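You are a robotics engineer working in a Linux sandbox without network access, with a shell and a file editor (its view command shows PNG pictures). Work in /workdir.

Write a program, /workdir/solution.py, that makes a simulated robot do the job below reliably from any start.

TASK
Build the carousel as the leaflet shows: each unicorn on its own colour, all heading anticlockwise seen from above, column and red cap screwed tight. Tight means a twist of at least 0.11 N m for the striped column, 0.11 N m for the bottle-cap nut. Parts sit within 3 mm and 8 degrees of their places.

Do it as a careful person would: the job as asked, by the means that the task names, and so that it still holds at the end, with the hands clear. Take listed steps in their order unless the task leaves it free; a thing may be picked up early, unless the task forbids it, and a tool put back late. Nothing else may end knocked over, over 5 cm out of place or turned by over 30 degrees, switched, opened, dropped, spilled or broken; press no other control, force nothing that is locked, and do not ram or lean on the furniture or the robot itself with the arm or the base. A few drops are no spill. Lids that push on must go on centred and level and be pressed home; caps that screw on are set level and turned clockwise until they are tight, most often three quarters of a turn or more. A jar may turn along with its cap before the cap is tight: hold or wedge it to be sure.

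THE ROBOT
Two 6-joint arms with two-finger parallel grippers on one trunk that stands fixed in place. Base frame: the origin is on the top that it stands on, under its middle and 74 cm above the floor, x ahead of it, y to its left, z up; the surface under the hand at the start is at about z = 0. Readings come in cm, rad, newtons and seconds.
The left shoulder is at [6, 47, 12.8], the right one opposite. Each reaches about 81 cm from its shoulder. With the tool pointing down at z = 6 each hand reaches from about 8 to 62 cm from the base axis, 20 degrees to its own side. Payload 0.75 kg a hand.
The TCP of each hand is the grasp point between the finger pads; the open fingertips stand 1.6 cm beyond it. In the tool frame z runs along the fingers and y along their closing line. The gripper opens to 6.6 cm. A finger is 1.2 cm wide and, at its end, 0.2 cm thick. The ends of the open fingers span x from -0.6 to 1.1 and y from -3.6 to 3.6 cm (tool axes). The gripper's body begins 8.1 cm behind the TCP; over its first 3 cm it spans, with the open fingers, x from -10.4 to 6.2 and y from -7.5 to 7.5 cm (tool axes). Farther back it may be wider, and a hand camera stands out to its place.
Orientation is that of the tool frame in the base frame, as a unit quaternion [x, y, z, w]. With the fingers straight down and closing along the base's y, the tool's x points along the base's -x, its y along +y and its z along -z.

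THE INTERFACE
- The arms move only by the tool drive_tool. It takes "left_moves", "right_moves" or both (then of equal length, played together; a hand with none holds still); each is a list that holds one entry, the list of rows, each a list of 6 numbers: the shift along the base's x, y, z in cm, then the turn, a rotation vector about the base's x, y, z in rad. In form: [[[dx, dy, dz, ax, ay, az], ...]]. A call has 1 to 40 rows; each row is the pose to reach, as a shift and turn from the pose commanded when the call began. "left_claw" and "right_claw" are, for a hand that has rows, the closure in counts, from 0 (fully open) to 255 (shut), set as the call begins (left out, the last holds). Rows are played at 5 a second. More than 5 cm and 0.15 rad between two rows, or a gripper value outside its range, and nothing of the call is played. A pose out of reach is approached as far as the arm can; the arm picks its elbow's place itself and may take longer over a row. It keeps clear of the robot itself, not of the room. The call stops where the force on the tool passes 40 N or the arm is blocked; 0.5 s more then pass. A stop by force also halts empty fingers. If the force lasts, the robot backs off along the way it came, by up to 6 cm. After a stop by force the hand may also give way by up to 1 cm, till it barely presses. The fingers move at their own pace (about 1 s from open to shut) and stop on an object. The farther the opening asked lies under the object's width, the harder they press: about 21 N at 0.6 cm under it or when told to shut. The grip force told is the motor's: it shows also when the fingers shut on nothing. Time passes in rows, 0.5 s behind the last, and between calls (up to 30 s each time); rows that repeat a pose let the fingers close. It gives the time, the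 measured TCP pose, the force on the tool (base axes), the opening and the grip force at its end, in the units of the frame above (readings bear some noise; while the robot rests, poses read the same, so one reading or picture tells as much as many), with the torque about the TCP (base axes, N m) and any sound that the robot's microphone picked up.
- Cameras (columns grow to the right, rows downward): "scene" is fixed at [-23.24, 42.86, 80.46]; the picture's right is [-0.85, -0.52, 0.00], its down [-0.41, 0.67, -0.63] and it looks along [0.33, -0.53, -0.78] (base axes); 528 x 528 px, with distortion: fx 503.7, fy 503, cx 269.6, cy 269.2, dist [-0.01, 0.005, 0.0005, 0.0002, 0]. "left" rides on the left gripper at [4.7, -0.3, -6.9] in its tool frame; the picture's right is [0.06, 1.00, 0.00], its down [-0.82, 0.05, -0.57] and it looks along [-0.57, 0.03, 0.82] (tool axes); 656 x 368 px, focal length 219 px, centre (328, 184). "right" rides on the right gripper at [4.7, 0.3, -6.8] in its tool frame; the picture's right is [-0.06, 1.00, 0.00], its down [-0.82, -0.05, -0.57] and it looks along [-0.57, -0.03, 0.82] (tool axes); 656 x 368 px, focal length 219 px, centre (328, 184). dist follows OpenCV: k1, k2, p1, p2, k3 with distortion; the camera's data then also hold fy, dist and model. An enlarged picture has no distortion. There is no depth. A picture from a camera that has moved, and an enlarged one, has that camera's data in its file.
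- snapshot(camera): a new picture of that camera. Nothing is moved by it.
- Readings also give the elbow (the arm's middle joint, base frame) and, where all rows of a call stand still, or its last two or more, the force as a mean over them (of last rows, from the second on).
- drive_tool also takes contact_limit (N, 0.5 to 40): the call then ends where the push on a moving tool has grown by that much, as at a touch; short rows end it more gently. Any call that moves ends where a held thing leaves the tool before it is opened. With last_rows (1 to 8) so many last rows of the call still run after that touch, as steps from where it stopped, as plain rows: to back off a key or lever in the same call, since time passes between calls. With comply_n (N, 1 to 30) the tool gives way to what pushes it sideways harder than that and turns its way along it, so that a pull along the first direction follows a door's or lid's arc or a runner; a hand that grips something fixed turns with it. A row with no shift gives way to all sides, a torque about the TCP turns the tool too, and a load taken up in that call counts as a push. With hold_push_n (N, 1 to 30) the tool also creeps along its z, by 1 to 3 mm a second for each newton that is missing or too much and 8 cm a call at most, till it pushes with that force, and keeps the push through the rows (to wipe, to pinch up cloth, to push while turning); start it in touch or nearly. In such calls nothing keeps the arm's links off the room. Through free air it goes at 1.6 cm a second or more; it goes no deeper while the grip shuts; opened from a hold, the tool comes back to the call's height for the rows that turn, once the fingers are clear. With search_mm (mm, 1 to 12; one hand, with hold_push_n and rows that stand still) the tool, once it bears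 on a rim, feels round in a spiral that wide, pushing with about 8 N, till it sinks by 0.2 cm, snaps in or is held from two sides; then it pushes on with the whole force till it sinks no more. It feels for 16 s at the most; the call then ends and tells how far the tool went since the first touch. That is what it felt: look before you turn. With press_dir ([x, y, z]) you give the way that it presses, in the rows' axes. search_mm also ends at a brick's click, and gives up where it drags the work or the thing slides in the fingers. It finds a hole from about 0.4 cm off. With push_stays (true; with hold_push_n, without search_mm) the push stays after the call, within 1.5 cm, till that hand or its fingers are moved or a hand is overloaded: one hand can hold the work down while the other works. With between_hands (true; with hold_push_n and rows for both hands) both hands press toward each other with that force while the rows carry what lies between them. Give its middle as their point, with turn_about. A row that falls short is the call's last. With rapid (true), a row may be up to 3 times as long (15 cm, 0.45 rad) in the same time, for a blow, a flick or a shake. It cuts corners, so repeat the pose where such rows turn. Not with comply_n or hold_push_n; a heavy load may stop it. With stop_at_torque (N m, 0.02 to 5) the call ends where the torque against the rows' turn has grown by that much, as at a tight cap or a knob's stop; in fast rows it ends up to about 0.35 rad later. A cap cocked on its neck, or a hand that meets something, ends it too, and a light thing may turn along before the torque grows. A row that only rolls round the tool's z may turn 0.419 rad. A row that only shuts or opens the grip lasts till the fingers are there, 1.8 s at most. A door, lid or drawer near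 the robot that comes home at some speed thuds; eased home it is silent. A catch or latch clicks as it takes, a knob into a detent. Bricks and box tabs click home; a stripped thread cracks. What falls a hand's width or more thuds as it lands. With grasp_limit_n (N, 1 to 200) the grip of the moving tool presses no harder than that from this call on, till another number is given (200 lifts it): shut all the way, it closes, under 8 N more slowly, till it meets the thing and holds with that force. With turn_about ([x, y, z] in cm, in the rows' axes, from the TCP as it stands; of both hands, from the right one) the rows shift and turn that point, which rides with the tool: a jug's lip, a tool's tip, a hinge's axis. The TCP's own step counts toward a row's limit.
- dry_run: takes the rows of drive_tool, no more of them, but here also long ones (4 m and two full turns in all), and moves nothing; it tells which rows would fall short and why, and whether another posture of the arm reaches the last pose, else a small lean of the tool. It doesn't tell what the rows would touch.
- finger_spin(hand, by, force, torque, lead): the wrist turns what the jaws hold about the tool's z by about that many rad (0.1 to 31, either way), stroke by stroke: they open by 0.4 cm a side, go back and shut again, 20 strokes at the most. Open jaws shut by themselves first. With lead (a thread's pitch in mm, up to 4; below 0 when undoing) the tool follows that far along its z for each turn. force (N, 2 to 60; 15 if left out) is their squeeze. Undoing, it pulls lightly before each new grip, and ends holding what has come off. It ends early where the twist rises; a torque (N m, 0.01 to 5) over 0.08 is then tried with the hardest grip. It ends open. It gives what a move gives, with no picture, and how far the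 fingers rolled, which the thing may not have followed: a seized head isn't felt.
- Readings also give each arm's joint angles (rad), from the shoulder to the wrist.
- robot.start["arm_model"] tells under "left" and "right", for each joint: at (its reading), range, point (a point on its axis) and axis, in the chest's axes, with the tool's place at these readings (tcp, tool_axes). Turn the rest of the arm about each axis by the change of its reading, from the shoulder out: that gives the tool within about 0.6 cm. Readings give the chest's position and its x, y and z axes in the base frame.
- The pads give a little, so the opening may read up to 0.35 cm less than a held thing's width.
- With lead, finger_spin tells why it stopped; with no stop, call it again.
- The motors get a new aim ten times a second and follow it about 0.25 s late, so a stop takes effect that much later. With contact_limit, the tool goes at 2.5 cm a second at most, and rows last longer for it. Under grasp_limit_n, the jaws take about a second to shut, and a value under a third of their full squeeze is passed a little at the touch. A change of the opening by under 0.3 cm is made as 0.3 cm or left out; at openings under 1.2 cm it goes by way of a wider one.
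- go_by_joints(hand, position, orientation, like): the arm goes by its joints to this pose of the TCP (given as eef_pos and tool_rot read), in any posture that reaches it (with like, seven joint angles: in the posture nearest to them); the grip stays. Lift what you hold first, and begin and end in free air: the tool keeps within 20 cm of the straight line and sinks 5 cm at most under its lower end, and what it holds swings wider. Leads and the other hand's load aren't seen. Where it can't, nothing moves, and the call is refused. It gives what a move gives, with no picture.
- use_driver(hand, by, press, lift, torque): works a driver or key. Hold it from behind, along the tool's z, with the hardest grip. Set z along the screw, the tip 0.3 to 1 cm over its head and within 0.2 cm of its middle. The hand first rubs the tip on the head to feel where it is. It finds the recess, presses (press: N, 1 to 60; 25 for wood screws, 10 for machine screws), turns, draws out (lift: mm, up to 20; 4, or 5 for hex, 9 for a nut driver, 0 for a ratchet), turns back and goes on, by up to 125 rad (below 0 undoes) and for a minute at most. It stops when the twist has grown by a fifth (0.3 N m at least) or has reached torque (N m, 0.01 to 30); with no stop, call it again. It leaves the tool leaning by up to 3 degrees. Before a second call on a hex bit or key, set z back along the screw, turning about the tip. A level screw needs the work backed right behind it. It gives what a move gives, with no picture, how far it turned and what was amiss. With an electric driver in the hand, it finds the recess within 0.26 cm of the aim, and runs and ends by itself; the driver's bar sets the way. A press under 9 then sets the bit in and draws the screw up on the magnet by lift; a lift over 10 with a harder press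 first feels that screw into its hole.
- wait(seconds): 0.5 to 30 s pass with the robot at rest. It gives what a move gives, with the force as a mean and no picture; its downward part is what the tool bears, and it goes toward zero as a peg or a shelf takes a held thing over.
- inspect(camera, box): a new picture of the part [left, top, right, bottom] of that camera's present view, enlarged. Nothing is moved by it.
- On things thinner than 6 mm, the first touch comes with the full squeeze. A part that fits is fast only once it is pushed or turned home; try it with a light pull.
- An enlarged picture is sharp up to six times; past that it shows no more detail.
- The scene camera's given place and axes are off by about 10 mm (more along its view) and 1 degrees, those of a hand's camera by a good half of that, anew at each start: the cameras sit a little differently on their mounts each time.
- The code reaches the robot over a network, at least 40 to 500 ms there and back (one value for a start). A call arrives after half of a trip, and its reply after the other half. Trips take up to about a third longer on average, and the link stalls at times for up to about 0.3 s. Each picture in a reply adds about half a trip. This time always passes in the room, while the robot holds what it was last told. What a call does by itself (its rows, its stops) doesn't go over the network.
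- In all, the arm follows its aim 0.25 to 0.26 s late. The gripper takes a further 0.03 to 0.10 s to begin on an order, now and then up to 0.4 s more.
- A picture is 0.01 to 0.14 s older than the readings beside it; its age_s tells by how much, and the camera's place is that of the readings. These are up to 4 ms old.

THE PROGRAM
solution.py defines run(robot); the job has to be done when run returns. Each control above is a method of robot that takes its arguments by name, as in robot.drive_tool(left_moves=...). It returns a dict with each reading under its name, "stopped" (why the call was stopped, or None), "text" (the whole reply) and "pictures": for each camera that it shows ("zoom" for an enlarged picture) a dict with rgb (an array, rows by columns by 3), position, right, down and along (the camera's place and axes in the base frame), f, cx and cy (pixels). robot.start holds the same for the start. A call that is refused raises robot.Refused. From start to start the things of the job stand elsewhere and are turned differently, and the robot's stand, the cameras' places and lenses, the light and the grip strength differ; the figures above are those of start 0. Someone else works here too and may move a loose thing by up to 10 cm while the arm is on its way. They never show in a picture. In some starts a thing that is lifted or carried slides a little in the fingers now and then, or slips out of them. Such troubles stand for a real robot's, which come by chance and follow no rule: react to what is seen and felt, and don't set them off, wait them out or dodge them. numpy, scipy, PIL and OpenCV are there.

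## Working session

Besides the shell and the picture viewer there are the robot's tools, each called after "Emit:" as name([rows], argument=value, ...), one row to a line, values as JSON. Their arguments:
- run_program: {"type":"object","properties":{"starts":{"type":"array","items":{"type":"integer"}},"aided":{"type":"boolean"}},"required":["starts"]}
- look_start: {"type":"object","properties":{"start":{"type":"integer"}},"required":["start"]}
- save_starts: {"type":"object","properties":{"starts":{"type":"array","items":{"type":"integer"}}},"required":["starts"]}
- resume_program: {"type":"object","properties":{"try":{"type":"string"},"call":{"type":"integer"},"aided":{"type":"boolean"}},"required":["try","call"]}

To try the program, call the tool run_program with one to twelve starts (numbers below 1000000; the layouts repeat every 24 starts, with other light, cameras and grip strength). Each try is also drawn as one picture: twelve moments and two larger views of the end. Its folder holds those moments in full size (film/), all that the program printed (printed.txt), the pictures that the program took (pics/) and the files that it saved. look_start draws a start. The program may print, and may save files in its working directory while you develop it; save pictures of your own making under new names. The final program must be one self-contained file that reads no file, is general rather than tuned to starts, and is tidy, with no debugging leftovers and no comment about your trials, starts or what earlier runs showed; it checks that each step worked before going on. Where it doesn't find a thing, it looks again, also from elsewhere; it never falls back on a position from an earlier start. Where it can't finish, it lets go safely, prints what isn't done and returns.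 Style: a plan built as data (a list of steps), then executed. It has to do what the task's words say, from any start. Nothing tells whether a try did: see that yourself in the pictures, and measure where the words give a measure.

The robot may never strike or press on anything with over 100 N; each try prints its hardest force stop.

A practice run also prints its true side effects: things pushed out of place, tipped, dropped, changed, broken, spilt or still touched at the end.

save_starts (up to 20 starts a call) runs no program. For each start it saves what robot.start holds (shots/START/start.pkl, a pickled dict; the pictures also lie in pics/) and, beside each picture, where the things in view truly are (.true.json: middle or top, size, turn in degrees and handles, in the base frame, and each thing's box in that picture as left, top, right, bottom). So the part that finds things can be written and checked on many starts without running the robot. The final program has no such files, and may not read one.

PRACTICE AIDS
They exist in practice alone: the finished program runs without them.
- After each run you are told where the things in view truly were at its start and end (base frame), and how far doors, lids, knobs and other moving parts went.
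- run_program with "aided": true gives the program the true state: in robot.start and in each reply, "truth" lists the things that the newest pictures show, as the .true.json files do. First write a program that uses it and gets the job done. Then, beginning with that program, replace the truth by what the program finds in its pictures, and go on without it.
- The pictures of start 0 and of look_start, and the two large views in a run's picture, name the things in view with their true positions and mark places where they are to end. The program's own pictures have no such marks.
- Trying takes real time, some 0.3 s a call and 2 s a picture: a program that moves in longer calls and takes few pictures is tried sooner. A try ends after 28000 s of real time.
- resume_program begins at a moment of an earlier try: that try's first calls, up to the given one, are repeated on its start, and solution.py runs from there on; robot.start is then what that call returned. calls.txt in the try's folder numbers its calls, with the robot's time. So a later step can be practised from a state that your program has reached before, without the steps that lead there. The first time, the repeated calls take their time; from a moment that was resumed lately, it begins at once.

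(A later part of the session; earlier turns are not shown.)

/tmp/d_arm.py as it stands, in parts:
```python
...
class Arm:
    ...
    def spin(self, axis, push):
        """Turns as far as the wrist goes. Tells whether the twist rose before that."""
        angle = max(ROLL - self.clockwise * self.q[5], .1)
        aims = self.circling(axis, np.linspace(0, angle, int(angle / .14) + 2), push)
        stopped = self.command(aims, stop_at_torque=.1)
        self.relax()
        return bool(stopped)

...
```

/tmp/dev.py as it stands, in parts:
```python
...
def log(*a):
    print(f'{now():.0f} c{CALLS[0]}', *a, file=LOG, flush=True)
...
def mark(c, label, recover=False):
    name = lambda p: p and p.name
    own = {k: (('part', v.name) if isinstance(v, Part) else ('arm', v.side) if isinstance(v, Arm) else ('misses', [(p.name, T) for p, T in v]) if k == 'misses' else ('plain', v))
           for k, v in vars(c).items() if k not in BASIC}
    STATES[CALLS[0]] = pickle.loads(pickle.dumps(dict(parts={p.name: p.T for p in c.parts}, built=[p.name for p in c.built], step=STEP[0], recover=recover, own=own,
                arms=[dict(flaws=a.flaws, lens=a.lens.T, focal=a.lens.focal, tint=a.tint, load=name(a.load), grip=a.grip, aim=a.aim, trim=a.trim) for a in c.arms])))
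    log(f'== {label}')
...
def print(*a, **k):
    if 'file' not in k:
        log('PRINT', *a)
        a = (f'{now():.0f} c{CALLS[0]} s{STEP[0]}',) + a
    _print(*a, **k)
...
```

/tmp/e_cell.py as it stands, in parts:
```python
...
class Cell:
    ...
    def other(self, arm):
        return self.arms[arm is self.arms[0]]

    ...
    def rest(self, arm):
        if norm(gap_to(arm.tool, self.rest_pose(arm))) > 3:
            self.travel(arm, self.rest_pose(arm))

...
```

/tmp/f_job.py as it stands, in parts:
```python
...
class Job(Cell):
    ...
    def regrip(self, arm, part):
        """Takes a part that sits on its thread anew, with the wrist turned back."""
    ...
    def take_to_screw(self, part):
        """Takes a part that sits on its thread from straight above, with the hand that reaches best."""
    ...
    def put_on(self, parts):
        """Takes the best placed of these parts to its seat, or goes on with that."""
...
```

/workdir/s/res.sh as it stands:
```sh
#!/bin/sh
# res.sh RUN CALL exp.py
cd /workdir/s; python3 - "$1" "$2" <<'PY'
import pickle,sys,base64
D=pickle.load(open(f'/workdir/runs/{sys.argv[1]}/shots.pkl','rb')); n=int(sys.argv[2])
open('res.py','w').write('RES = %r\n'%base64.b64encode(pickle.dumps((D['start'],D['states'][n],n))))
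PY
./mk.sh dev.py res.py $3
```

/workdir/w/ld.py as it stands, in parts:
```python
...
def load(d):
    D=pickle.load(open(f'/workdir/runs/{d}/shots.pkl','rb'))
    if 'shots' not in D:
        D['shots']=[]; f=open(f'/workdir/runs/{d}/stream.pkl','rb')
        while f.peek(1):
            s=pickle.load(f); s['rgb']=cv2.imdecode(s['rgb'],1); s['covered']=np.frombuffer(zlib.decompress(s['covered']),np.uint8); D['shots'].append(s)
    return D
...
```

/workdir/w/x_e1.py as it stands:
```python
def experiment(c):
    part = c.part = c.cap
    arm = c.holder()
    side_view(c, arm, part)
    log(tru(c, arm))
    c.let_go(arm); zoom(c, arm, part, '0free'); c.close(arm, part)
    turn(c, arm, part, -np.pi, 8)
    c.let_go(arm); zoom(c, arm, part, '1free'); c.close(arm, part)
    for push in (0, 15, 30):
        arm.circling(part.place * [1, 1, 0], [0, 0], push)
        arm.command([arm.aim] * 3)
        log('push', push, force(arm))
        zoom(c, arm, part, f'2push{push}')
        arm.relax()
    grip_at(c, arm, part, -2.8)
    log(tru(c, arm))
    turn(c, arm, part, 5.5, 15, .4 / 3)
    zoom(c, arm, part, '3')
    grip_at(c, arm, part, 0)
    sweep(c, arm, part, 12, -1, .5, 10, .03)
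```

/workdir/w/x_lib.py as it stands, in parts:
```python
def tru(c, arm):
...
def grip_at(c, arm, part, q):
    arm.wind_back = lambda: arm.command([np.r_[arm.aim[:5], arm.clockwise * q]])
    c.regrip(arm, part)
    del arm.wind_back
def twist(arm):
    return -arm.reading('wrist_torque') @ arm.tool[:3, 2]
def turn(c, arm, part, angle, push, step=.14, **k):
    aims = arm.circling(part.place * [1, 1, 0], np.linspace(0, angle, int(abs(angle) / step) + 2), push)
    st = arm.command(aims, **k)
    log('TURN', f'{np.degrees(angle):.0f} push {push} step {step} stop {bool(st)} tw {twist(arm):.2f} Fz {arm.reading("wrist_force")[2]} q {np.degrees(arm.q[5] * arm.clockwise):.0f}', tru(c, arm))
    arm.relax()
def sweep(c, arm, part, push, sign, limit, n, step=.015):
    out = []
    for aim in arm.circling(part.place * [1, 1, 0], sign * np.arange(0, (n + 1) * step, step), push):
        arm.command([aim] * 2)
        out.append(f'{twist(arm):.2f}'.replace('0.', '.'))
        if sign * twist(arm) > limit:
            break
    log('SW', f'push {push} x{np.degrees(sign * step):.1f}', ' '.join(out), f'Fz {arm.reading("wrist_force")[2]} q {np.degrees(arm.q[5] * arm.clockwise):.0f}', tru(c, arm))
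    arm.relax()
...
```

Emit:
resume_program(try="066_start141", call=469, aided=true)

```text
start 141: the program ran to its end; ended at 832 s after 7 calls; force stops 0; side effects: uc cap is still touched; picture: runs/067_start141/film.png
truly, at the start (base frame, cm): carousel base middle [16.5, -3.1, 3.8], turned -113.0 degrees; wooden spacer middle [2.5, 20.0, 1.3], turned 81.0 degrees; carousel deck middle [2.4, -27.2, 1.6], turned -158.0 degrees; pink carousel unicorn middle [9.8, 27.9, 4.2], turned -99.0 degrees; yellow carousel unicorn middle [3.8, 28.9, 4.2], turned -99.0 degrees; green carousel unicorn middle [15.7, 27.0, 4.2], turned -99.0 degrees; blue carousel unicorn middle [8.4, 19.0, 4.2], turned -99.0 degrees; purple carousel unicorn middle [14.3, 18.1, 4.2], turned -99.0 degrees; striped canopy middle [23.5, -34.3, 2.8], turned -98.0 degrees; striped column middle [22.3, 16.9, 6.8], turned 81.0 degrees; bottle-cap nut middle [22.1, 28.0, 1.3], turned 106.0 degrees; carousel leaflet middle [43.3, -10.8, 13.3], turned -90.0 degrees; rider board middle [13.6, 22.8, 1.1], turned -99.0 degrees; canopy board middle [12.1, -25.6, 0.3], turned -96.0 degrees
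truly, at the end (base frame, cm): carousel base middle [16.5, -2.2, 3.8], turned -113.0 degrees; carousel deck middle [16.4, -2.2, 5.4], turned -180.0 degrees; pink carousel unicorn middle [9.7, 28.1, 4.2], turned -99.0 degrees; yellow carousel unicorn middle [3.7, 29.0, 4.2], turned -98.0 degrees; green carousel unicorn middle [15.6, 27.2, 4.2], turned -99.0 degrees; blue carousel unicorn middle [8.3, 19.2, 4.2], turned -98.0 degrees; purple carousel unicorn middle [14.3, 18.3, 4.2], turned -98.0 degrees; striped canopy middle [16.4, -2.1, 15.6], turned -83.0 degrees; bottle-cap nut middle [16.5, -2.2, 18.7], turned -94.0 degrees; canopy board middle [12.1, -25.6, 0.3], turned -96.0 degrees; carousel leaflet middle [43.3, -10.8, 13.3], turned -90.0 degrees; rider board middle [13.5, 23.0, 1.1], turned -98.0 degrees
832 c476 s10 olution.py", line 2139, in turn
    aims = arm.circling(part.place * [1, 1, 0], np.linspace(0, angle, int(abs(angle) / step) + 2), push)
  File "solution.py", line 967, in circling
    raise Trouble(f'the {self.side} hand cannot turn that far')
<run_path>.Trouble: the left hand cannot turn that far

832 c476 s10 wall 34 peak MB 116
```

```bash
cd /workdir/w; sed -i "s/c.let_go(arm); zoom(c, arm, part, '0free'); c.close(arm, part)/c.let_go(arm); zoom(c, arm, part, '0free'); c.close(arm, part); grip_at(c, arm, part, 2.0)/" x_e1.py; cat x_lib.py x_e1.py > x_run.py; cd ../s; ./res.sh 066_start141 469 ../w/x_run.py
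```

```text
(no output)
```

Emit:
resume_program(try="066_start141", call=469, aided=true)

```text
start 141: the program ran to its end; ended at 885 s after 47 calls; force stops 0; side effects: uc cap is still touched; picture: runs/068_start141/film.png
truly, at the start (base frame, cm): carousel base middle [16.5, -3.1, 3.8], turned -113.0 degrees; wooden spacer middle [2.5, 20.0, 1.3], turned 81.0 degrees; carousel deck middle [2.4, -27.2, 1.6], turned -158.0 degrees; pink carousel unicorn middle [9.8, 27.9, 4.2], turned -99.0 degrees; yellow carousel unicorn middle [3.8, 28.9, 4.2], turned -99.0 degrees; green carousel unicorn middle [15.7, 27.0, 4.2], turned -99.0 degrees; blue carousel unicorn middle [8.4, 19.0, 4.2], turned -99.0 degrees; purple carousel unicorn middle [14.3, 18.1, 4.2], turned -99.0 degrees; striped canopy middle [23.5, -34.3, 2.8], turned -98.0 degrees; striped column middle [22.3, 16.9, 6.8], turned 81.0 degrees; bottle-cap nut middle [22.1, 28.0, 1.3], turned 106.0 degrees; carousel leaflet middle [43.3, -10.8, 13.3], turned -90.0 degrees; rider board middle [13.6, 22.8, 1.1], turned -99.0 degrees; canopy board middle [12.1, -25.6, 0.3], turned -96.0 degrees
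truly, at the end (base frame, cm): carousel base middle [15.1, -1.9, 4.2], turned -129.0 degrees; carousel deck middle [14.9, -1.8, 5.8], turned 164.0 degrees; pink carousel unicorn middle [9.7, 28.1, 4.2], turned -99.0 degrees; yellow carousel unicorn middle [3.7, 29.0, 4.2], turned -98.0 degrees; green carousel unicorn middle [15.6, 27.2, 4.2], turned -99.0 degrees; blue carousel unicorn middle [8.3, 19.2, 4.2], turned -98.0 degrees; purple carousel unicorn middle [14.3, 18.3, 4.2], turned -98.0 degrees; striped canopy middle [14.5, -1.4, 16.0], turned -99.0 degrees; bottle-cap nut middle [14.5, -1.3, 19.1], turned -105.0 degrees; canopy board middle [12.1, -25.6, 0.3], turned -96.0 degrees; carousel leaflet middle [43.3, -10.8, 13.3], turned -90.0 degrees; rider board middle [13.5, 23.0, 1.1], turned -98.0 degrees
885 c516 s10 .4 / 3)
    ~~~~^^^^^^^^^^^^^^^^^^^^^^^^^^^^^^^
  File "solution.py", line 2140, in turn
    st = arm.command(aims, **k)
  File "solution.py", line 909, in command
    raise Trouble(f'the {self.load.name} slipped out of the {self.side} hand')
<run_path>.Trouble: the cap slipped out of the left hand

885 c516 s10 wall 150 peak MB 123
```

```bash
cd /workdir; cut -c1-400 runs/068_start141/log.txt | grep -v 'settle\|refit'; ls runs/068_start141
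```

```text
828 c470 watcher [13.84, -6.82, 21.29] [0.43, 0.81, -0.41]
828 c473 nut -94 [16.5, -2.2, 18.7] nopy -83 lumn - base -113 [16.5, -2.2, 3.8]
844 c483 regrip [16.73, -1.91, 18.28] yaw -0.0 tilt [-0.0, -0.2] TRUE [16.4, -2.1, 18.7] -94.0 0
850 c488 TURN -180 push 8 step 0.14 stop False tw -0.08 Fz 20.7 q -65 nut 86 [16.5, -2.0, 18.7] nopy 78 lumn - base -113 [16.4, -2.0, 3.8]
850 c488 relax F [2.8, -18.0, 20.7] M [0.5, 0.14, -0.08] open 2.94 [16.57, -1.91, 20.03]
858 c494 push 0 F [-2.3, 7.7, -7.6] M [-0.14, 0.02, -0.01] open 2.92
858 c495 relax F [-2.3, 7.7, -7.6] M [-0.14, 0.02, -0.01] open 2.92 [16.69, -1.84, 20.12]
861 c498 push 15 F [4.5, -16.6, 25.6] M [0.31, 0.05, -0.01] open 2.92
861 c499 relax F [4.5, -16.6, 25.6] M [0.31, 0.05, -0.01] open 2.92 [16.68, -1.73, 20.03]
865 c502 push 30 F [3.0, -9.7, 26.6] M [0.08, 0.08, 0.0] open 2.83
865 c503 relax F [3.0, -9.7, 26.6] M [0.08, 0.08, 0.0] open 2.83 [16.59, -1.72, 19.15]
873 c509 regrip [16.54, -2.01, 18.39] yaw 0.0 tilt [0.2, -0.0] TRUE [16.5, -1.8, 18.8] 95.0 0
873 c512 nut 95 [16.5, -1.8, 18.8] nopy 86 lumn - base -113 [16.4, -1.8, 3.8]
884 c515 STOPPED left ['<module>', 'run', 'experiment', 'turn', 'command'] stopped in row 17 (left hand): the held thing left the tool; the commanded pose is now the measured one F [-1.8, 7.1, -4.7] M [0.19, 0.18, -0.04] open 0.0 []
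885 c516 Traceback (most recent call last):
  File "solution.py", line 2099, in run
    experiment(c)
    ~~~~~~~~~~^^^
  File "solution.py", line 2183, in experiment
    turn(c, arm, part, 5.5, 15, .4 / 3)
    ~~~~^^^^^^^^^^^^^^^^^^^^^^^^^^^^^^^
  File "solution.py", line 2140, in turn
    st = arm.command(aims, **k)
  File "solution.py", line 909, in command
    raise Trouble(f'the {self.load.name} slipped out of the {self.side} hand')
<run_path>.Trouble: the cap slipped out of the left hand

885 c516 PRINT .4 / 3)
    ~~~~^^^^^^^^^^^^^^^^^^^^^^^^^^^^^^^
  File "solution.py", line 2140, in turn
    st = arm.command(aims, **k)
  File "solution.py", line 909, in command
    raise Trouble(f'the {self.load.name} slipped out of the {self.side} hand')
<run_path>.Trouble: the cap slipped out of the left hand

885 c516 PRINT wall 150 peak MB 123
calls.txt
film
film.png
log.txt
pics
printed.txt
shots.pkl
solution.py
stream.pkl
z_0free.png
z_1free.png
z_2push0.png
z_2push15.png
z_2push30.png
```

```bash
cd /workdir/runs/068_start141; python -c "
import cv2,numpy as np
I=[cv2.imread(f'z_{n}.png') for n in ('0free','1free','2push0','2push15','2push30')]
print(I[0].shape)
I=[cv2.resize(i,(600,400)) for i in I]; I.append(I[0]*0)
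cv2.imwrite('/workdir/w/o.png',np.vstack([np.hstack(I[:3]),np.hstack(I[3:])]))"
```

```text
(368, 656, 3)
```

View /workdir/w/o.png

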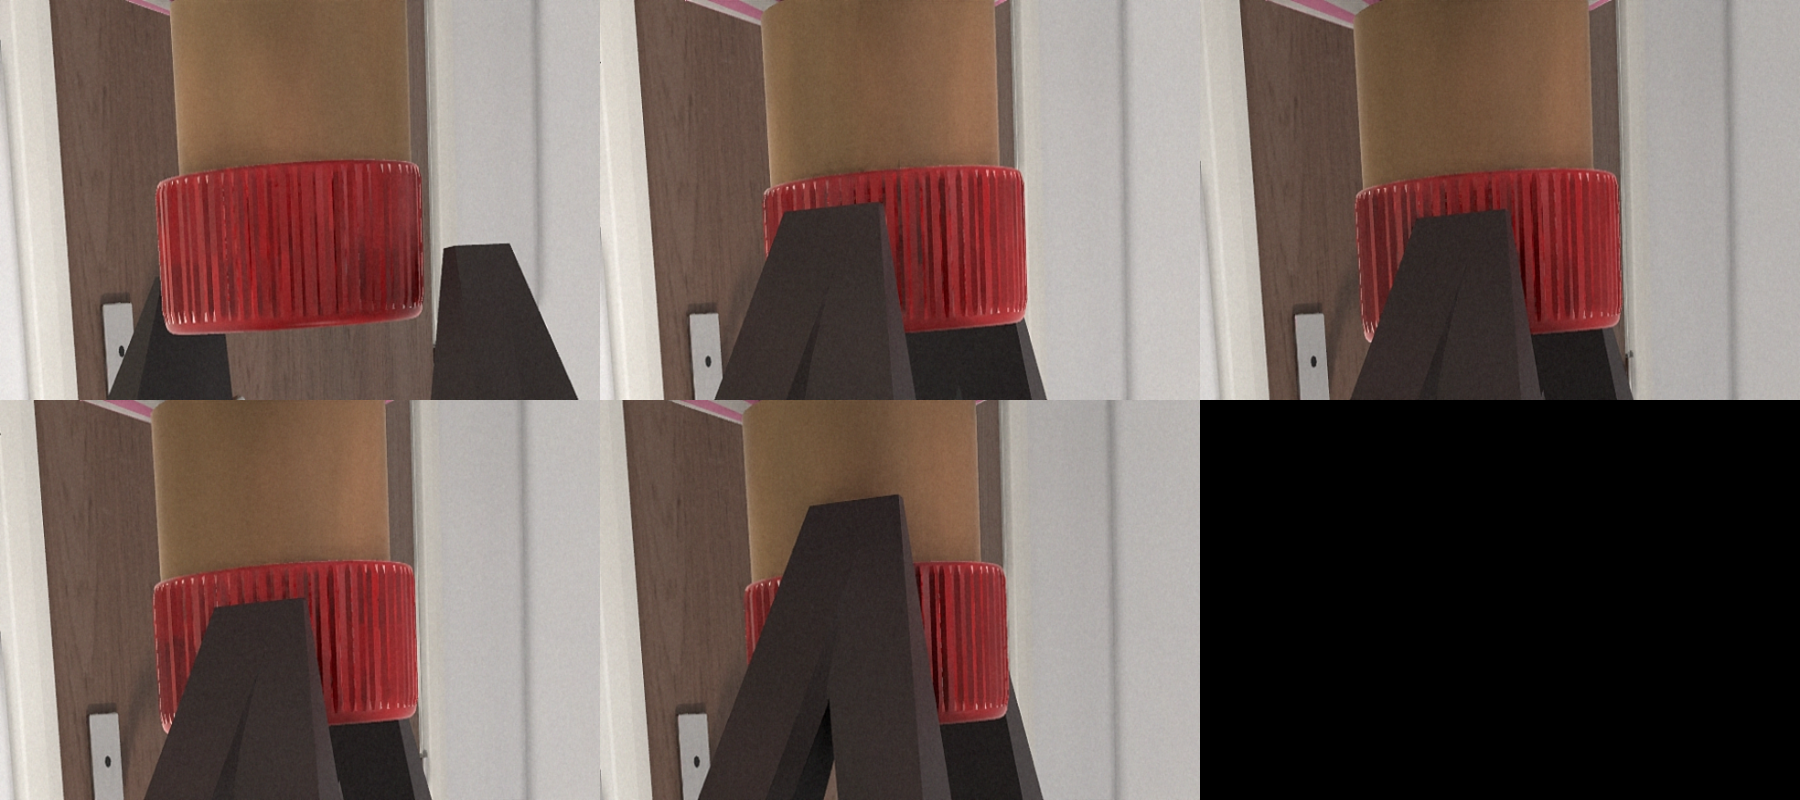

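```bash
cd /workdir/runs; ls 065_start141/pics | tail -5; ls 065_start141/pics | wc -l; ls 068_start141/pics | tail; tail -5 068_start141/calls.txt | cut -c1-300; python - <<'E'
import pickle
for r in ('065_start141','065_start138','065_start132'):
    f=open(f'/workdir/runs/{r}/stream.pkl','rb'); S=[]
    while 1:
        try: S.append(pickle.load(f))
        except EOFError: break
    print(r)
    for s in S[-16:]:
        print(s['call'],s['tag'],[(x['name'][-6:],x['yaw'],x['centre'][2]) for x in s['truth'] if any(k in x['name'] for k in ('nut','striped','base'))])
print(S[-1]['truth'][0])
E
```

```text
614_left.png
616_left.json
616_left.png
618_left.json
618_left.png
350
554_zoom.json
554_zoom.png
558_zoom.json
558_zoom.png
561_right.json
561_right.png
562_left.json
562_left.png
563_scene.json
563_scene.png
512 873.4 s snapshot
513 874.7 s drive_tool
514 880.1 s drive_tool
515 884.0 s drive_tool
516 884.9 s go_by_joints
065_start141
395 measure [('l base', -112.0, 3.8), ('canopy', -70.0, 15.6), ('column', 89.0, 12.7), ('ap nut', 77.0, 20.1)]
396 measure [('l base', -112.0, 3.8), ('canopy', -70.0, 15.6), ('column', 89.0, 12.7), ('ap nut', 77.0, 20.1)]
399 measure [('l base', -112.0, 3.8), ('canopy', -70.0, 15.6), ('column', 89.0, 12.7), ('ap nut', 77.0, 20.2)]
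400 measure [('l base', -112.0, 3.8), ('canopy', -70.0, 15.6), ('column', 89.0, 12.7), ('ap nut', 77.0, 20.2)]
408 fit_seated [('l base', -112.0, 3.8), ('canopy', -69.0, 15.6), ('column', 89.0, 12.7), ('ap nut', 77.0, 19.1)]
412 refit [('l base', -112.0, 3.8), ('canopy', -69.0, 15.6), ('column', 89.0, 12.7), ('ap nut', 77.0, 19.1)]
417 refit [('l base', -112.0, 3.8), ('canopy', -69.0, 15.6), ('column', 89.0, 12.7), ('ap nut', 77.0, 19.1)]
428 refit [('l base', -113.0, 3.8), ('canopy', -71.0, 15.6), ('column', 87.0, 12.7), ('ap nut', 113.0, 19.0)]
438 refit [('l base', -113.0, 3.8), ('canopy', -70.0, 15.6), ('column', 88.0, 12.7), ('ap nut', 153.0, 18.9)]
449 refit [('l base', -113.0, 3.8), ('canopy', -70.0, 15.6), ('column', 88.0, 12.7), ('ap nut', -161.0, 18.8)]
459 refit [('l base', -112.0, 3.8), ('canopy', -76.0, 15.6), ('column', 82.0, 12.7), ('ap nut', -116.0, 18.7)]
474 views_of [('l base', -112.0, 3.8), ('canopy', -77.0, 15.6), ('column', 82.0, 12.7), ('ap nut', -117.0, 18.7)]
476 fit_seated [('l base', -112.0, 3.8), ('canopy', -77.0, 15.6), ('column', 82.0, 12.7), ('ap nut', -117.0, 18.7)]
480 refit [('l base', -112.0, 3.8), ('canopy', -77.0, 15.6), ('column', 82.0, 12.7), ('ap nut', -117.0, 18.7)]
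484 refit [('l base', -112.0, 3.8), ('canopy', -77.0, 15.6), ('column', 82.0, 12.7), ('ap nut', -117.0, 18.7)]
489 refit [('l base', -112.0, 3.8), ('canopy', -77.0, 15.6), ('column', 82.0, 12.7), ('ap nut', -117.0, 18.7)]
065_start138
386 measure [('l base', 180.0, 3.8), ('canopy', 109.0, 15.6), ('column', 96.0, 12.7), ('ap nut', -176.0, 20.3)]
388 measure [('l base', 180.0, 3.8), ('canopy', 109.0, 15.6), ('column', 96.0, 12.7), ('ap nut', -176.0, 20.0)]
389 measure [('l base', 180.0, 3.8), ('canopy', 109.0, 15.6), ('column', 96.0, 12.7), ('ap nut', -176.0, 20.1)]
398 fit_seated [('l base', 180.0, 3.8), ('canopy', 109.0, 15.6), ('column', 96.0, 12.7), ('ap nut', -177.0, 19.1)]
400 refit [('l base', 180.0, 3.8), ('canopy', 109.0, 15.6), ('column', 96.0, 12.7), ('ap nut', -177.0, 19.1)]
405 refit [('l base', 180.0, 3.8), ('canopy', 109.0, 15.6), ('column', 96.0, 12.7), ('ap nut', -177.0, 19.1)]
414 refit [('l base', 180.0, 3.8), ('canopy', 109.0, 15.6), ('column', 96.0, 12.7), ('ap nut', -133.0, 19.0)]
425 refit [('l base', 180.0, 3.8), ('canopy', 109.0, 15.6), ('column', 97.0, 12.7), ('ap nut', -93.0, 18.9)]
436 refit [('l base', 180.0, 3.8), ('canopy', 109.0, 15.6), ('column', 97.0, 12.7), ('ap nut', -54.0, 18.8)]
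446 refit [('l base', -180.0, 3.8), ('canopy', 107.0, 15.6), ('column', 95.0, 12.7), ('ap nut', -5.0, 18.7)]
456 refit [('l base', -180.0, 3.8), ('canopy', 106.0, 15.6), ('column', 94.0, 12.7), ('ap nut', -96.0, 18.7)]
471 views_of [('l base', 180.0, 3.8), ('canopy', 101.0, 15.6), ('column', 89.0, 12.7), ('ap nut', -101.0, 18.7)]
473 fit_seated [('l base', 180.0, 3.8), ('canopy', 101.0, 15.6), ('column', 89.0, 12.7), ('ap nut', -101.0, 18.7)]
476 refit [('l base', 180.0, 3.8), ('canopy', 101.0, 15.6), ('column', 89.0, 12.7), ('ap nut', -101.0, 18.7)]
480 refit [('l base', 180.0, 3.8), ('canopy', 101.0, 15.6), ('column', 89.0, 12.7), ('ap nut', -101.0, 18.7)]
485 refit [('l base', 180.0, 3.8), ('canopy', 101.0, 15.6), ('column', 89.0, 12.7), ('ap nut', -101.0, 18.7)]
065_start132
400 measure [('l base', -84.0, 3.8), ('canopy', 152.0, 15.6), ('column', 102.0, 12.7), ('ap nut', -60.0, 20.4)]
401 measure [('l base', -84.0, 3.8), ('canopy', 152.0, 15.6), ('column', 102.0, 12.7), ('ap nut', -60.0, 20.4)]
403 measure [('l base', -84.0, 3.8), ('canopy', 152.0, 15.6), ('column', 102.0, 12.7), ('ap nut', -60.0, 20.2)]
404 measure [('l base', -84.0, 3.8), ('canopy', 152.0, 15.6), ('column', 102.0, 12.7), ('ap nut', -60.0, 20.2)]
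411 fit_seated [('l base', -84.0, 3.8), ('canopy', 152.0, 15.6), ('column', 102.0, 12.7), ('ap nut', -60.0, 19.1)]
414 refit [('l base', -84.0, 3.8), ('canopy', 152.0, 15.6), ('column', 102.0, 12.7), ('ap nut', -60.0, 19.1)]
419 refit [('l base', -84.0, 3.8), ('canopy', 152.0, 15.6), ('column', 102.0, 12.7), ('ap nut', -60.0, 19.1)]
429 refit [('l base', -84.0, 3.8), ('canopy', 152.0, 15.6), ('column', 102.0, 12.7), ('ap nut', -13.0, 19.0)]
438 refit [('l base', -85.0, 3.8), ('canopy', 152.0, 15.6), ('column', 101.0, 12.7), ('ap nut', 24.0, 18.9)]
447 refit [('l base', -85.0, 3.8), ('canopy', 152.0, 15.6), ('column', 101.0, 12.7), ('ap nut', 65.0, 18.8)]
458 refit [('l base', -84.0, 3.8), ('canopy', 147.0, 15.6), ('column', 96.0, 12.7), ('ap nut', 108.0, 18.7)]
471 views_of [('l base', -84.0, 3.8), ('canopy', 145.0, 15.6), ('column', 94.0, 12.7), ('ap nut', 106.0, 18.7)]
473 fit_seated [('l base', -84.0, 3.8), ('canopy', 145.0, 15.6), ('column', 94.0, 12.7), ('ap nut', 106.0, 18.7)]
477 refit [('l base', -84.0, 3.8), ('canopy', 145.0, 15.6), ('column', 94.0, 12.7), ('ap nut', 106.0, 18.7)]
481 refit [('l base', -84.0, 3.8), ('canopy', 145.0, 15.6), ('column', 94.0, 12.7), ('ap nut', 106.0, 18.7)]
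488 refit [('l base', -84.0, 3.8), ('canopy', 145.0, 15.6), ('column', 94.0, 12.7), ('ap nut', 106.0, 18.7)]
{'name': 'carousel base', 'centre': [20.0, -0.8, 3.8], 'size': [16.0, 16.0, 7.6], 'yaw': -84.0, 'tilt': 0, 'foot_top_z': [0.0, 7.6]}
```

```bash
cd /workdir/w; cat > t34.py <<'E'
import pickle,glob,sys,numpy as np
for pre in sys.argv[1:]:
  for r in sorted(glob.glob(f'/workdir/runs/{pre}_*')):
    try: f=open(f'{r}/stream.pkl','rb')
    except OSError: continue
    S=[]
    while 1:
        try: S.append(pickle.load(f))
        except Exception: break
    if not S or not S[-1].get('truth'): continue
    out=r.split('/')[-1].replace('start','')
    for top,under,zmax in (('striped column','carousel base',13.35),('bottle-cap nut','striped column',19.2)):
        last=None;tot=0;seq=[];u=None
        for s in S:
            T={x['name']:x for x in s['truth']}
            if under in T: u=T[under]['yaw']
            if top not in T or u is None: continue
            if not (zmax-.7<T[top]['centre'][2]<=zmax) or 'carousel base' in T and np.hypot(*(np.subtract(T[top]['centre'],T['carousel base']['centre'])[:2]))>.3: continue
            rel=T[top]['yaw']-u
            if last is None: seq.append(f'[{rel%360:.0f}]')
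            else:
                d=(last-rel+25)%360-25
                tot+=d
                if abs(d)>1: seq.append(f'{tot:.0f}')
            last=rel
        out+='\n    '+top[-6:]+' '+' '.join(seq)+f' end[{(last or 0)%360:.0f}]'
    print(out)
E
python t34.py 064 065; grep -l "TRUE \[" ../runs/*/log.txt | cut -d/ -f3 | cut -d_ -f1 | uniq -c | tr '\n' ' '
```

```text
064_128
    column [105] 318 634 949 1254 1256 end[289]
    ap nut [170] 316 634 955 1259 end[350]
064_131
    column [328] 322 638 954 1269 1284 1293 end[115]
    ap nut [221] 321 643 955 1250 1255 end[46]
064_132
    column [28] 316 632 947 1262 1275 1286 1285 1287 end[181]
    ap nut [188] 309 626 947 1255 1258 end[10]
064_134
    column [182] 315 630 945 1249 end[13]
    ap nut [11] 303 630 954 1263 1258 1269 end[182]
064_138
    column [124] 320 637 953 1268 1281 1294 end[270]
    ap nut [63] 317 636 955 1249 1253 end[250]
064_139
    column [304] 321 638 953 1267 1289 1303 end[81]
    ap nut [338] 311 631 952 1251 1253 end[165]
064_140
    column [121] 317 633 948 1264 1277 1292 1289 1291 end[270]
    ap nut [282] 317 647 976 1250 1255 end[107]
064_141
    column [48] 315 632 947 1262 1281 1294 1292 1294 end[194]
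    ap nut [327] 322 642 956 1254 1257 end[150]
065_132
    column [25] 315 630 945 1260 1273 1284 1603 1632 1639 1645 1647 end[178]
    ap nut [198] 313 635 954 1266 end[12]
065_134
    column [183] 316 631 946 1247 1250 1556 1602 1606 1610 end[13]
    ap nut [337] 304 628 949 1262 1269 end[148]
065_138
    column [123] 320 637 953 1267 1281 1288 1597 1643 1647 1648 1654 end[269]
    ap nut [87] 316 637 958 1267 1357 end[170]
065_139
    column [304] 320 638 953 1267 1278 1282 1593 1637 1642 1648 end[96]
    ap nut [349] 314 634 955 1256 end[173]
065_140
    column [121] 316 631 946 1262 1277 1285 1591 1639 1646 1651 end[269]
    ap nut [291] 312 631 960 1252 end[118]
065_141
    column [49] 318 634 949 1264 1282 1292 1610 1641 1648 1655 end[194]
    ap nut [348] 322 643 957 1266 end[161]
     12 043      12 047       1 048       1 049       1 059       8 064       6 065       1 066       1 068 
```

```bash
cd /workdir/w; grep -n "==" ../runs/065_start141/log.txt; cat > x_e2.py <<'E'
def experiment(c):
    part = c.part = c.cap
    inner = c.marks
    c.marks = lambda p: [c.deck, c.column] if p is c.cap else inner(p)
    c.check_seat = lambda *a: None
    c.put_on([part])
    del c.marks, c.check_seat
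    arm = c.take_to_screw(part)
    c.rest(c.other(arm))
    log(tru(c, arm))
    for stroke in range(3):
        seated = arm.spin(part.place * [1, 1, 0], 15)
        log(tru(c, arm))
        c.regrip(arm, part)
    turn(c, arm, part, 4.2, 15)
    grip_at(c, arm, part, -2.8)
    mark(c, 'near the seat')
    for k in range(8):
        sweep(c, arm, part, 15, 1, .3, 10, .06)
        if twist(arm) > .3 or LAST[0] > .3:
            break
    sweep(c, arm, part, 15, -1, .5, 20, .03)
E
sed -i 's/^Y = {}/Y, LAST = {}, [0]/; s/^        if sign \* twist(arm) > limit:/        LAST[0] = sign * twist(arm)\n        if LAST[0] > limit:/' x_lib.py; cat x_lib.py x_e2.py > x_run.py; N=$(grep "== canopy" ../runs/065_start141/log.txt | head -1 | cut -d' ' -f2 | tr -d c); echo $N; cd ../s; ./res.sh 065_start141 $N ../w/x_run.py
```

```text
1:0 c0 == finding the base
19:89 c44 == finding the parts
30:139 c64 == spacer on the stud
54:211 c89 == deck on the spacer
79:263 c116 == column on the stud
108:315 c147 == column screwed tight
148:459 c220 == undo
196:546 c318 == column screwed tight
216:599 c350 == canopy on the column
241:657 c379 == cap on the stud
268:705 c408 == cap screwed tight
303:850 c476 == undo
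351:928 c571 == hands clear
350
```

Emit:
resume_program(try="065_start141", call=350, aided=true)

```text
start 141: the program ran to its end; ended at 743 s after 70 calls; force stops 0; side effects: uc cap is still touched; picture: runs/069_start141/film.png
truly, at the start (base frame, cm): carousel base middle [16.5, -3.1, 3.8], turned -113.0 degrees; wooden spacer middle [2.5, 20.0, 1.3], turned 81.0 degrees; carousel deck middle [2.4, -27.2, 1.6], turned -158.0 degrees; pink carousel unicorn middle [9.8, 27.9, 4.2], turned -99.0 degrees; yellow carousel unicorn middle [3.8, 28.9, 4.2], turned -99.0 degrees; green carousel unicorn middle [15.7, 27.0, 4.2], turned -99.0 degrees; blue carousel unicorn middle [8.4, 19.0, 4.2], turned -99.0 degrees; purple carousel unicorn middle [14.3, 18.1, 4.2], turned -99.0 degrees; striped canopy middle [23.5, -34.3, 2.8], turned -98.0 degrees; striped column middle [22.3, 16.9, 6.8], turned 81.0 degrees; bottle-cap nut middle [22.1, 28.0, 1.3], turned 106.0 degrees; carousel leaflet middle [43.3, -10.8, 13.3], turned -90.0 degrees; rider board middle [13.6, 22.8, 1.1], turned -99.0 degrees; canopy board middle [12.1, -25.6, 0.3], turned -96.0 degrees
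truly, at the end (base frame, cm): carousel base middle [17.2, -3.4, 3.8], turned -126.0 degrees; carousel deck middle [17.1, -3.4, 5.4], turned 169.0 degrees; pink carousel unicorn middle [9.7, 28.1, 4.2], turned -99.0 degrees; yellow carousel unicorn middle [3.7, 29.0, 4.2], turned -98.0 degrees; green carousel unicorn middle [15.6, 27.2, 4.2], turned -99.0 degrees; blue carousel unicorn middle [8.3, 19.2, 4.2], turned -98.0 degrees; purple carousel unicorn middle [14.3, 18.3, 4.2], turned -98.0 degrees; striped canopy middle [23.5, -34.3, 2.8], turned -98.0 degrees; striped column middle [17.2, -3.5, 12.7], turned 68.0 degrees; bottle-cap nut middle [17.2, -3.5, 18.8], turned 26.0 degrees; canopy board middle [12.1, -25.6, 0.3], turned -96.0 degrees; carousel leaflet middle [43.3, -10.8, 13.3], turned -90.0 degrees; rider board middle [13.5, 23.0, 1.1], turned -98.0 degrees
743 c420 s8  part, 4.2, 15)
    ~~~~^^^^^^^^^^^^^^^^^^^^^^^
  File "solution.py", line 2140, in turn
    st = arm.command(aims, **k)
  File "solution.py", line 909, in command
    raise Trouble(f'the {self.load.name} slipped out of the {self.side} hand')
<run_path>.Trouble: the cap slipped out of the left hand

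743 c420 s8 wall 189 peak MB 129
```

```bash
cd /workdir; cut -c1-400 runs/069_start141/log.txt | grep -v 'settle\|refit\|relax\|register'
```

```text
599 c351 choose 4.7 left cap
613 c359 take left cap grip [0.38, 0.0, 1.92] [-0.0, -0.0, -1.0] F [-0.1, -0.4, 0.0] M [-0.05, -0.17, -0.02] open 2.88
615 c361 check_load 1x[#2 sh 0.85 sup 38 d [-0.04, -0.03, 0.12] [0.3, 2.2, -0.0]] part [21.52, 28.64, 5.52] yaw -0.2 tilt [-1.5, -0.0] TRUE [21.7, 28.5, 6.1] 105.0 1
620 c363 check_load 1x[#3 sh 0.90 sup 39 d [0.03, 0.01, -0.03] [-0.1, 1.9, 0.0]] part [16.48, -2.37, 19.86] yaw -58.4 tilt [-0.1, -1.9] TRUE [16.4, -2.7, 20.4] 47.0 2
628 c365 watch [2.4, -10.8, 25.1] [0.6, 0.38, -0.7]
628 c367 measure 1x[#4,5 sh 0.77 sup 54 d [-0.15, 0.03, 0.19] [0.6, 0.4, -0.0]] off [-0.13, -0.4, 1.19] [0.1, 0.5, -59.6]
630 c370 measure 1x[#6,7 sh 0.79 sup 54 d [0.02, -0.02, -0.02] [-0.3, 1.1, 0.0]] off [-0.05, 0.04, 1.28] [1.0, 0.6, -60.2]
632 c371 line_up 
635 c372 press_to True to -0.37 at 0.42 F [2.2, -14.5, 7.5] M [0.11, -0.03, 0.03] open 2.86
635 c372 gets_home True off [-0.02, -0.0, 0.42] [-0.5, -0.1, -60.0]
635 c372 insert [-0.02, -0.0, 0.42] [-0.5, -0.1, -60.0] F [2.2, -14.5, 7.5] M [0.11, -0.03, 0.03] open 2.86
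663 c386 take left cap grip [0.33, -0.0, 1.85] [-0.0, -0.0, -1.0] F [3.0, -20.4, 8.1] M [0.29, -0.07, 0.06] open 2.92
663 c387 nut 46 [16.4, -2.3, 19.1] nopy -98 t4 lumn 89 base -112 [16.4, -2.3, 3.8]
678 c391 spin False -2.78 push 15.00
678 c392 nut 87 [16.4, -2.3, 19.0] nopy -98 t4 lumn 89 base -112 [16.4, -2.3, 3.8]
687 c397 regrip [16.43, -2.45, 18.55] yaw -0.0 tilt [-0.1, 0.0] TRUE [16.4, -2.3, 19.0] 87.0 0
702 c401 spin False -2.78 push 15.00
702 c402 nut 127 [16.4, -2.3, 18.9] nopy -98 t4 lumn 89 base -112 [16.4, -2.3, 3.8]
710 c407 regrip [16.39, -2.51, 18.45] yaw 0.0 tilt [0.1, -0.0] TRUE [16.4, -2.3, 18.9] 127.0 0
725 c411 spin False -2.78 push 15.00
725 c412 nut 170 [16.4, -2.3, 18.8] nopy -98 t4 lumn 89 base -112 [16.4, -2.3, 3.8]
736 c418 regrip [16.47, -2.43, 18.32] yaw 0.0 tilt [0.1, -0.0] TRUE [16.4, -2.3, 18.8] 170.0 0
743 c420 Traceback (most recent call last):
  File "solution.py", line 2099, in run
    experiment(c)
    ~~~~~~~~~~^^^
  File "solution.py", line 2182, in experiment
    turn(c, arm, part, 4.2, 15)
    ~~~~^^^^^^^^^^^^^^^^^^^^^^^
  File "solution.py", line 2140, in turn
    st = arm.command(aims, **k)
  File "solution.py", line 909, in command
    raise Trouble(f'the {self.load.name} slipped out of the {self.side} hand')
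<run_path>.Trouble: the cap slipped out of the left hand

743 c420 PRINT  part, 4.2, 15)
    ~~~~^^^^^^^^^^^^^^^^^^^^^^^
  File "solution.py", line 2140, in turn
    st = arm.command(aims, **k)
  File "solution.py", line 909, in command
    raise Trouble(f'the {self.load.name} slipped out of the {self.side} hand')
<run_path>.Trouble: the cap slipped out of the left hand

743 c420 PRINT wall 189 peak MB 129
```

```bash
cd /workdir; tail -22 runs/069_start141/log.txt | head -12 | cut -c1-300; tail -4 runs/069_start141/calls.txt; ls runs/069_start141/film; grep -c . runs/069_start141/printed.txt; sed -n 395,425p runs/069_start141/calls.txt | tr '\n' ';'
```

```text
743 c420 Traceback (most recent call last):
  File "solution.py", line 2099, in run
    experiment(c)
    ~~~~~~~~~~^^^
  File "solution.py", line 2182, in experiment
    turn(c, arm, part, 4.2, 15)
    ~~~~^^^^^^^^^^^^^^^^^^^^^^^
  File "solution.py", line 2140, in turn
    st = arm.command(aims, **k)
  File "solution.py", line 909, in command
    raise Trouble(f'the {self.load.name} slipped out of the {self.side} hand')
<run_path>.Trouble: the cap slipped out of the left hand
417 733.9 s drive_tool
418 735.9 s drive_tool
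419 737.4 s drive_tool
420 742.8 s drive_tool
00_0s.png
01_22s.png
02_56s.png
03_91s.png
04_126s.png
05_187s.png
06_244s.png
07_307s.png
08_389s.png
09_481s.png
10_628s.png
11_743s.png
8
395 683.3 s inspect;396 684.8 s drive_tool;397 686.6 s drive_tool;398 687.9 s drive_tool;399 696.5 s drive_tool;400 700.5 s drive_tool;401 701.5 s drive_tool;402 701.6 s snapshot;403 703.0 s drive_tool;404 706.5 s drive_tool;405 706.5 s inspect;406 708.2 s drive_tool;407 710.2 s drive_tool;408 711.4 s drive_tool;409 719.6 s drive_tool;410 723.8 s drive_tool;411 724.8 s drive_tool;412 724.9 s snapshot;413 726.3 s drive_tool;414 729.7 s drive_tool;415 729.8 s inspect;416 731.4 s drive_tool;417 733.9 s drive_tool;418 735.9 s drive_tool;419 737.4 s drive_tool;420 742.8 s drive_tool;
```

View /workdir/runs/069_start141/film.png

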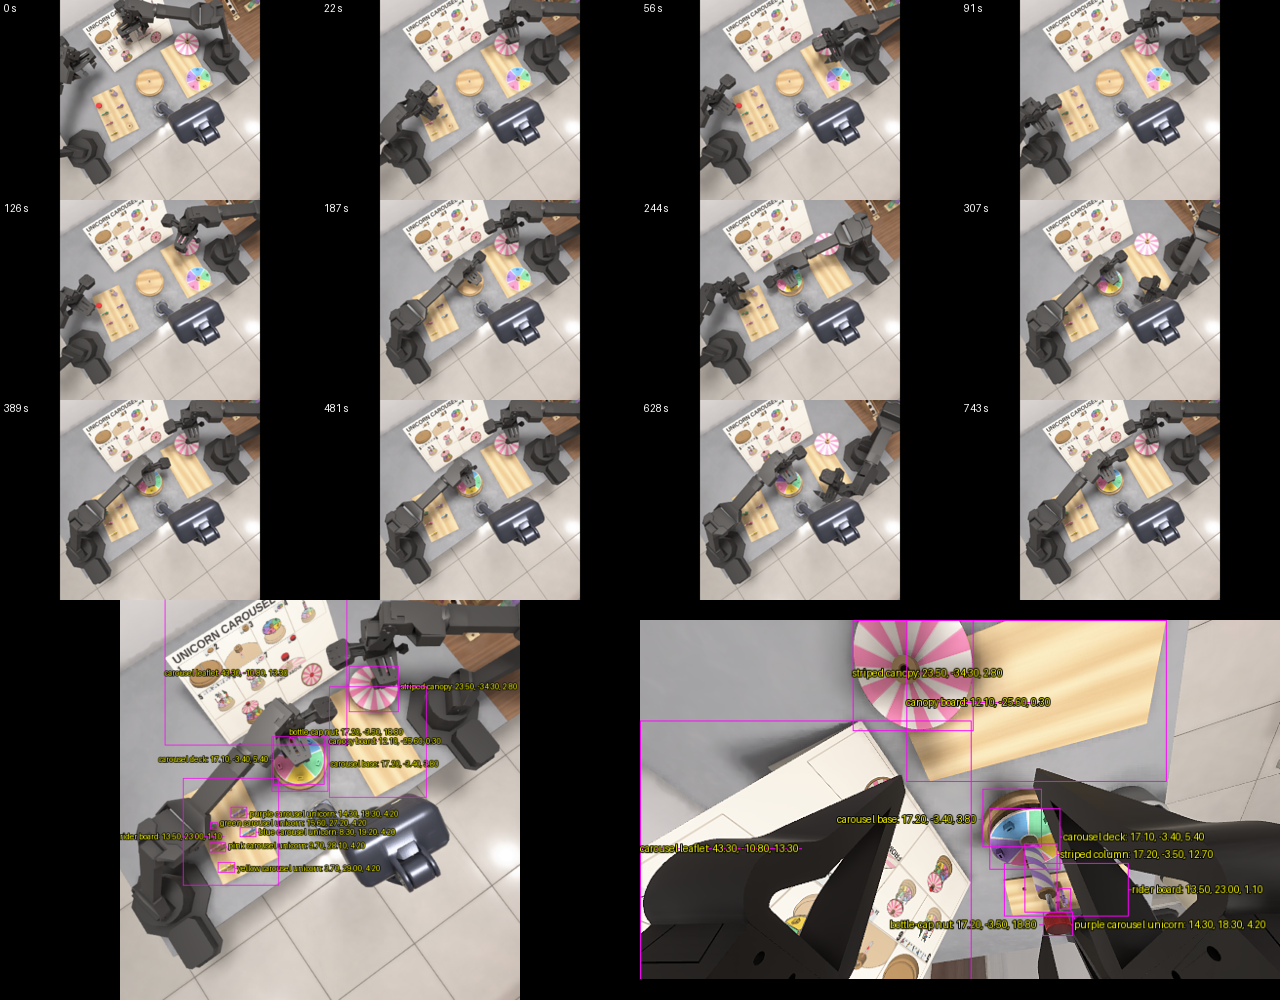

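```bash
cd /workdir/w; cat > x_e2.py <<'E'
def experiment(c):
    part = c.part = c.cap
    inner = c.marks
    c.marks = lambda p: [c.deck, c.column] if p is c.cap else inner(p)
    c.check_seat = lambda *a: None
    c.put_on([part])
    del c.marks, c.check_seat
    arm = c.take_to_screw(part)
    c.rest(c.other(arm))
    log(tru(c, arm))
    for stroke in range(3):
        seated = arm.spin(part.place * [1, 1, 0], 15)
        log(tru(c, arm))
        c.regrip(arm, part)
    mark(c, 'near the seat')
    for k in range(8):
        sweep(c, arm, part, 15, 1, .3, 10, .06)
        if LAST[0] > .3:
            break
    sweep(c, arm, part, 15, -1, .5, 20, .03)
E
cat x_lib.py x_e2.py > x_run.py; cd ../s; ./res.sh 065_start141 350 ../w/x_run.py
```

```text
(no output)
```

Emit:
resume_program(try="065_start141", call=350, aided=true)

```text
start 141: the program ran to its end; ended at 806 s after 143 calls; force stops 0; side effects: uc cap is still touched; picture: runs/070_start141/film.png
truly, at the start (base frame, cm): carousel base middle [16.5, -3.1, 3.8], turned -113.0 degrees; wooden spacer middle [2.5, 20.0, 1.3], turned 81.0 degrees; carousel deck middle [2.4, -27.2, 1.6], turned -158.0 degrees; pink carousel unicorn middle [9.8, 27.9, 4.2], turned -99.0 degrees; yellow carousel unicorn middle [3.8, 28.9, 4.2], turned -99.0 degrees; green carousel unicorn middle [15.7, 27.0, 4.2], turned -99.0 degrees; blue carousel unicorn middle [8.4, 19.0, 4.2], turned -99.0 degrees; purple carousel unicorn middle [14.3, 18.1, 4.2], turned -99.0 degrees; striped canopy middle [23.5, -34.3, 2.8], turned -98.0 degrees; striped column middle [22.3, 16.9, 6.8], turned 81.0 degrees; bottle-cap nut middle [22.1, 28.0, 1.3], turned 106.0 degrees; carousel leaflet middle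 [43.3, -10.8, 13.3], turned -90.0 degrees; rider board middle [13.6, 22.8, 1.1], turned -99.0 degrees; canopy board middle [12.1, -25.6, 0.3], turned -96.0 degrees
truly, at the end (base frame, cm): carousel base middle [16.3, -1.8, 3.8], turned -111.0 degrees; carousel deck middle [16.3, -1.9, 5.4], turned -177.0 degrees; pink carousel unicorn middle [9.7, 28.1, 4.2], turned -99.0 degrees; yellow carousel unicorn middle [3.7, 29.0, 4.2], turned -98.0 degrees; green carousel unicorn middle [15.6, 27.2, 4.2], turned -99.0 degrees; blue carousel unicorn middle [8.3, 19.2, 4.2], turned -98.0 degrees; purple carousel unicorn middle [14.3, 18.3, 4.2], turned -98.0 degrees; striped canopy middle [23.5, -34.3, 2.8], turned -98.0 degrees; striped column middle [16.3, -1.8, 12.7], turned 84.0 degrees; bottle-cap nut middle [16.3, -1.8, 18.8], turned 67.0 degrees; canopy board middle [12.1, -25.6, 0.3], turned -96.0 degrees; carousel leaflet middle [43.3, -10.8, 13.3], turned -90.0 degrees; rider board middle [13.5, 23.0, 1.1], turned -98.0 degrees
806 c493 s8 wall 320 peak MB 129
```

```bash
cd /workdir; cut -c1-400 runs/070_start141/log.txt | grep -v 'settle\|refit\|relax\|register' | tail -22
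```

```text
635 c372 line_up 
637 c373 press_to True to -0.37 at 0.43 F [0.1, 0.5, -1.3] M [-0.07, -0.03, 0.04] open 2.86
637 c373 gets_home True off [-0.05, 0.03, 0.43] [-0.6, -0.3, -59.9]
637 c373 insert [-0.05, 0.03, 0.43] [-0.6, -0.3, -59.9] F [0.1, 0.5, -1.3] M [-0.07, -0.03, 0.04] open 2.86
668 c388 take left cap grip [0.28, 0.0, 1.8] [0.0, 0.0, -1.0] F [1.4, -13.1, 2.1] M [0.04, -0.14, 0.03] open 2.94
668 c389 nut 47 [16.4, -2.3, 19.1] nopy -98 t4 lumn 89 base -112 [16.4, -2.3, 3.8]
680 c393 spin False -2.78 push 15.00
680 c394 nut 89 [16.3, -2.2, 19.0] nopy -98 t4 lumn 89 base -112 [16.4, -2.3, 3.8]
689 c399 regrip [16.4, -2.32, 18.56] yaw 0.0 tilt [0.0, -0.0] TRUE [16.3, -2.2, 19.0] 89.0 0
703 c403 spin False -2.78 push 15.00
703 c404 nut 132 [16.4, -2.1, 18.9] nopy -98 t4 lumn 89 base -112 [16.4, -2.1, 3.8]
711 c409 regrip [16.5, -2.3, 18.44] yaw 0.0 tilt [-0.1, 0.0] TRUE [16.4, -2.1, 18.9] 132.0 0
725 c413 spin False -2.78 push 15.00
725 c414 nut 172 [16.4, -2.2, 18.8] nopy -98 t4 lumn 89 base -112 [16.4, -2.2, 3.8]
734 c419 regrip [16.37, -2.29, 18.3] yaw 0.0 tilt [0.2, -0.0] TRUE [16.4, -2.2, 18.8] 172.0 0
734 c419 == near the seat
745 c431 SW push 15 x3.4 .09 .12 .07 .10 .09 .02 .03 .08 .02 .02 Fz 18.7 q -127 nut 137 [16.4, -2.1, 18.8] nopy -98 t4 lumn 90 base -111 [16.4, -2.1, 3.8]
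758 c444 SW push 15 x3.4 .08 .07 .08 .05 -.00 .07 .06 .08 .08 .06 Fz 10.8 q -94 nut 102 [16.4, -2.0, 18.8] nopy -98 t4 lumn 90 base -111 [16.4, -2.0, 3.8]
770 c457 SW push 15 x3.4 .09 .09 .06 .07 .05 .06 .06 .05 .09 .11 Fz 18.0 q -61 nut 68 [16.3, -2.0, 18.7] nopy -98 t4 lumn 90 base -111 [16.3, -1.9, 3.8]
782 c469 SW push 15 x3.4 .15 .13 .18 .19 .21 .14 .21 .26 .38 Fz 13.2 q -32 nut 41 [16.3, -1.9, 18.7] nopy -98 t4 lumn 83 base -111 [16.3, -1.9, 3.8]
804 c492 SW push 15 x-1.7 -.09 -.09 .01 -.13 -.09 -.20 -.15 -.15 -.16 -.12 -.18 -.18 -.12 -.12 -.11 -.06 -.08 -.06 -.07 -.07 Fz 15.1 q -66 nut 66 [16.3, -1.8, 18.7] nopy -98 t4 lumn 84 base -111 [16.3, -1.9, 3.8]
806 c493 PRINT wall 320 peak MB 129
```

```bash
cd /workdir/w; cat > x_e3.py <<'E'
def experiment(c):
    c.part = None; c.put_on([c.canopy])
    c.part = None; c.put_on([c.cap])
    part = c.cap
    arm = c.take_to_screw(part)
    c.rest(c.other(arm))
    log(tru(c, arm))
    for stroke in range(3):
        seated = arm.spin(part.place * [1, 1, 0], 15)
        log(tru(c, arm))
        c.regrip(arm, part)
    mark(c, 'near the seat')
    for k in range(9):
        sweep(c, arm, part, 15, 1, .3, 10, .06)
        if LAST[0] > .3:
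            break
    sweep(c, arm, part, 15, -1, .5, 20, .03)
E
cat x_lib.py x_e3.py > x_run.py; cd ../s; ./res.sh 065_start141 350 ../w/x_run.py
```

```text
(no output)
```

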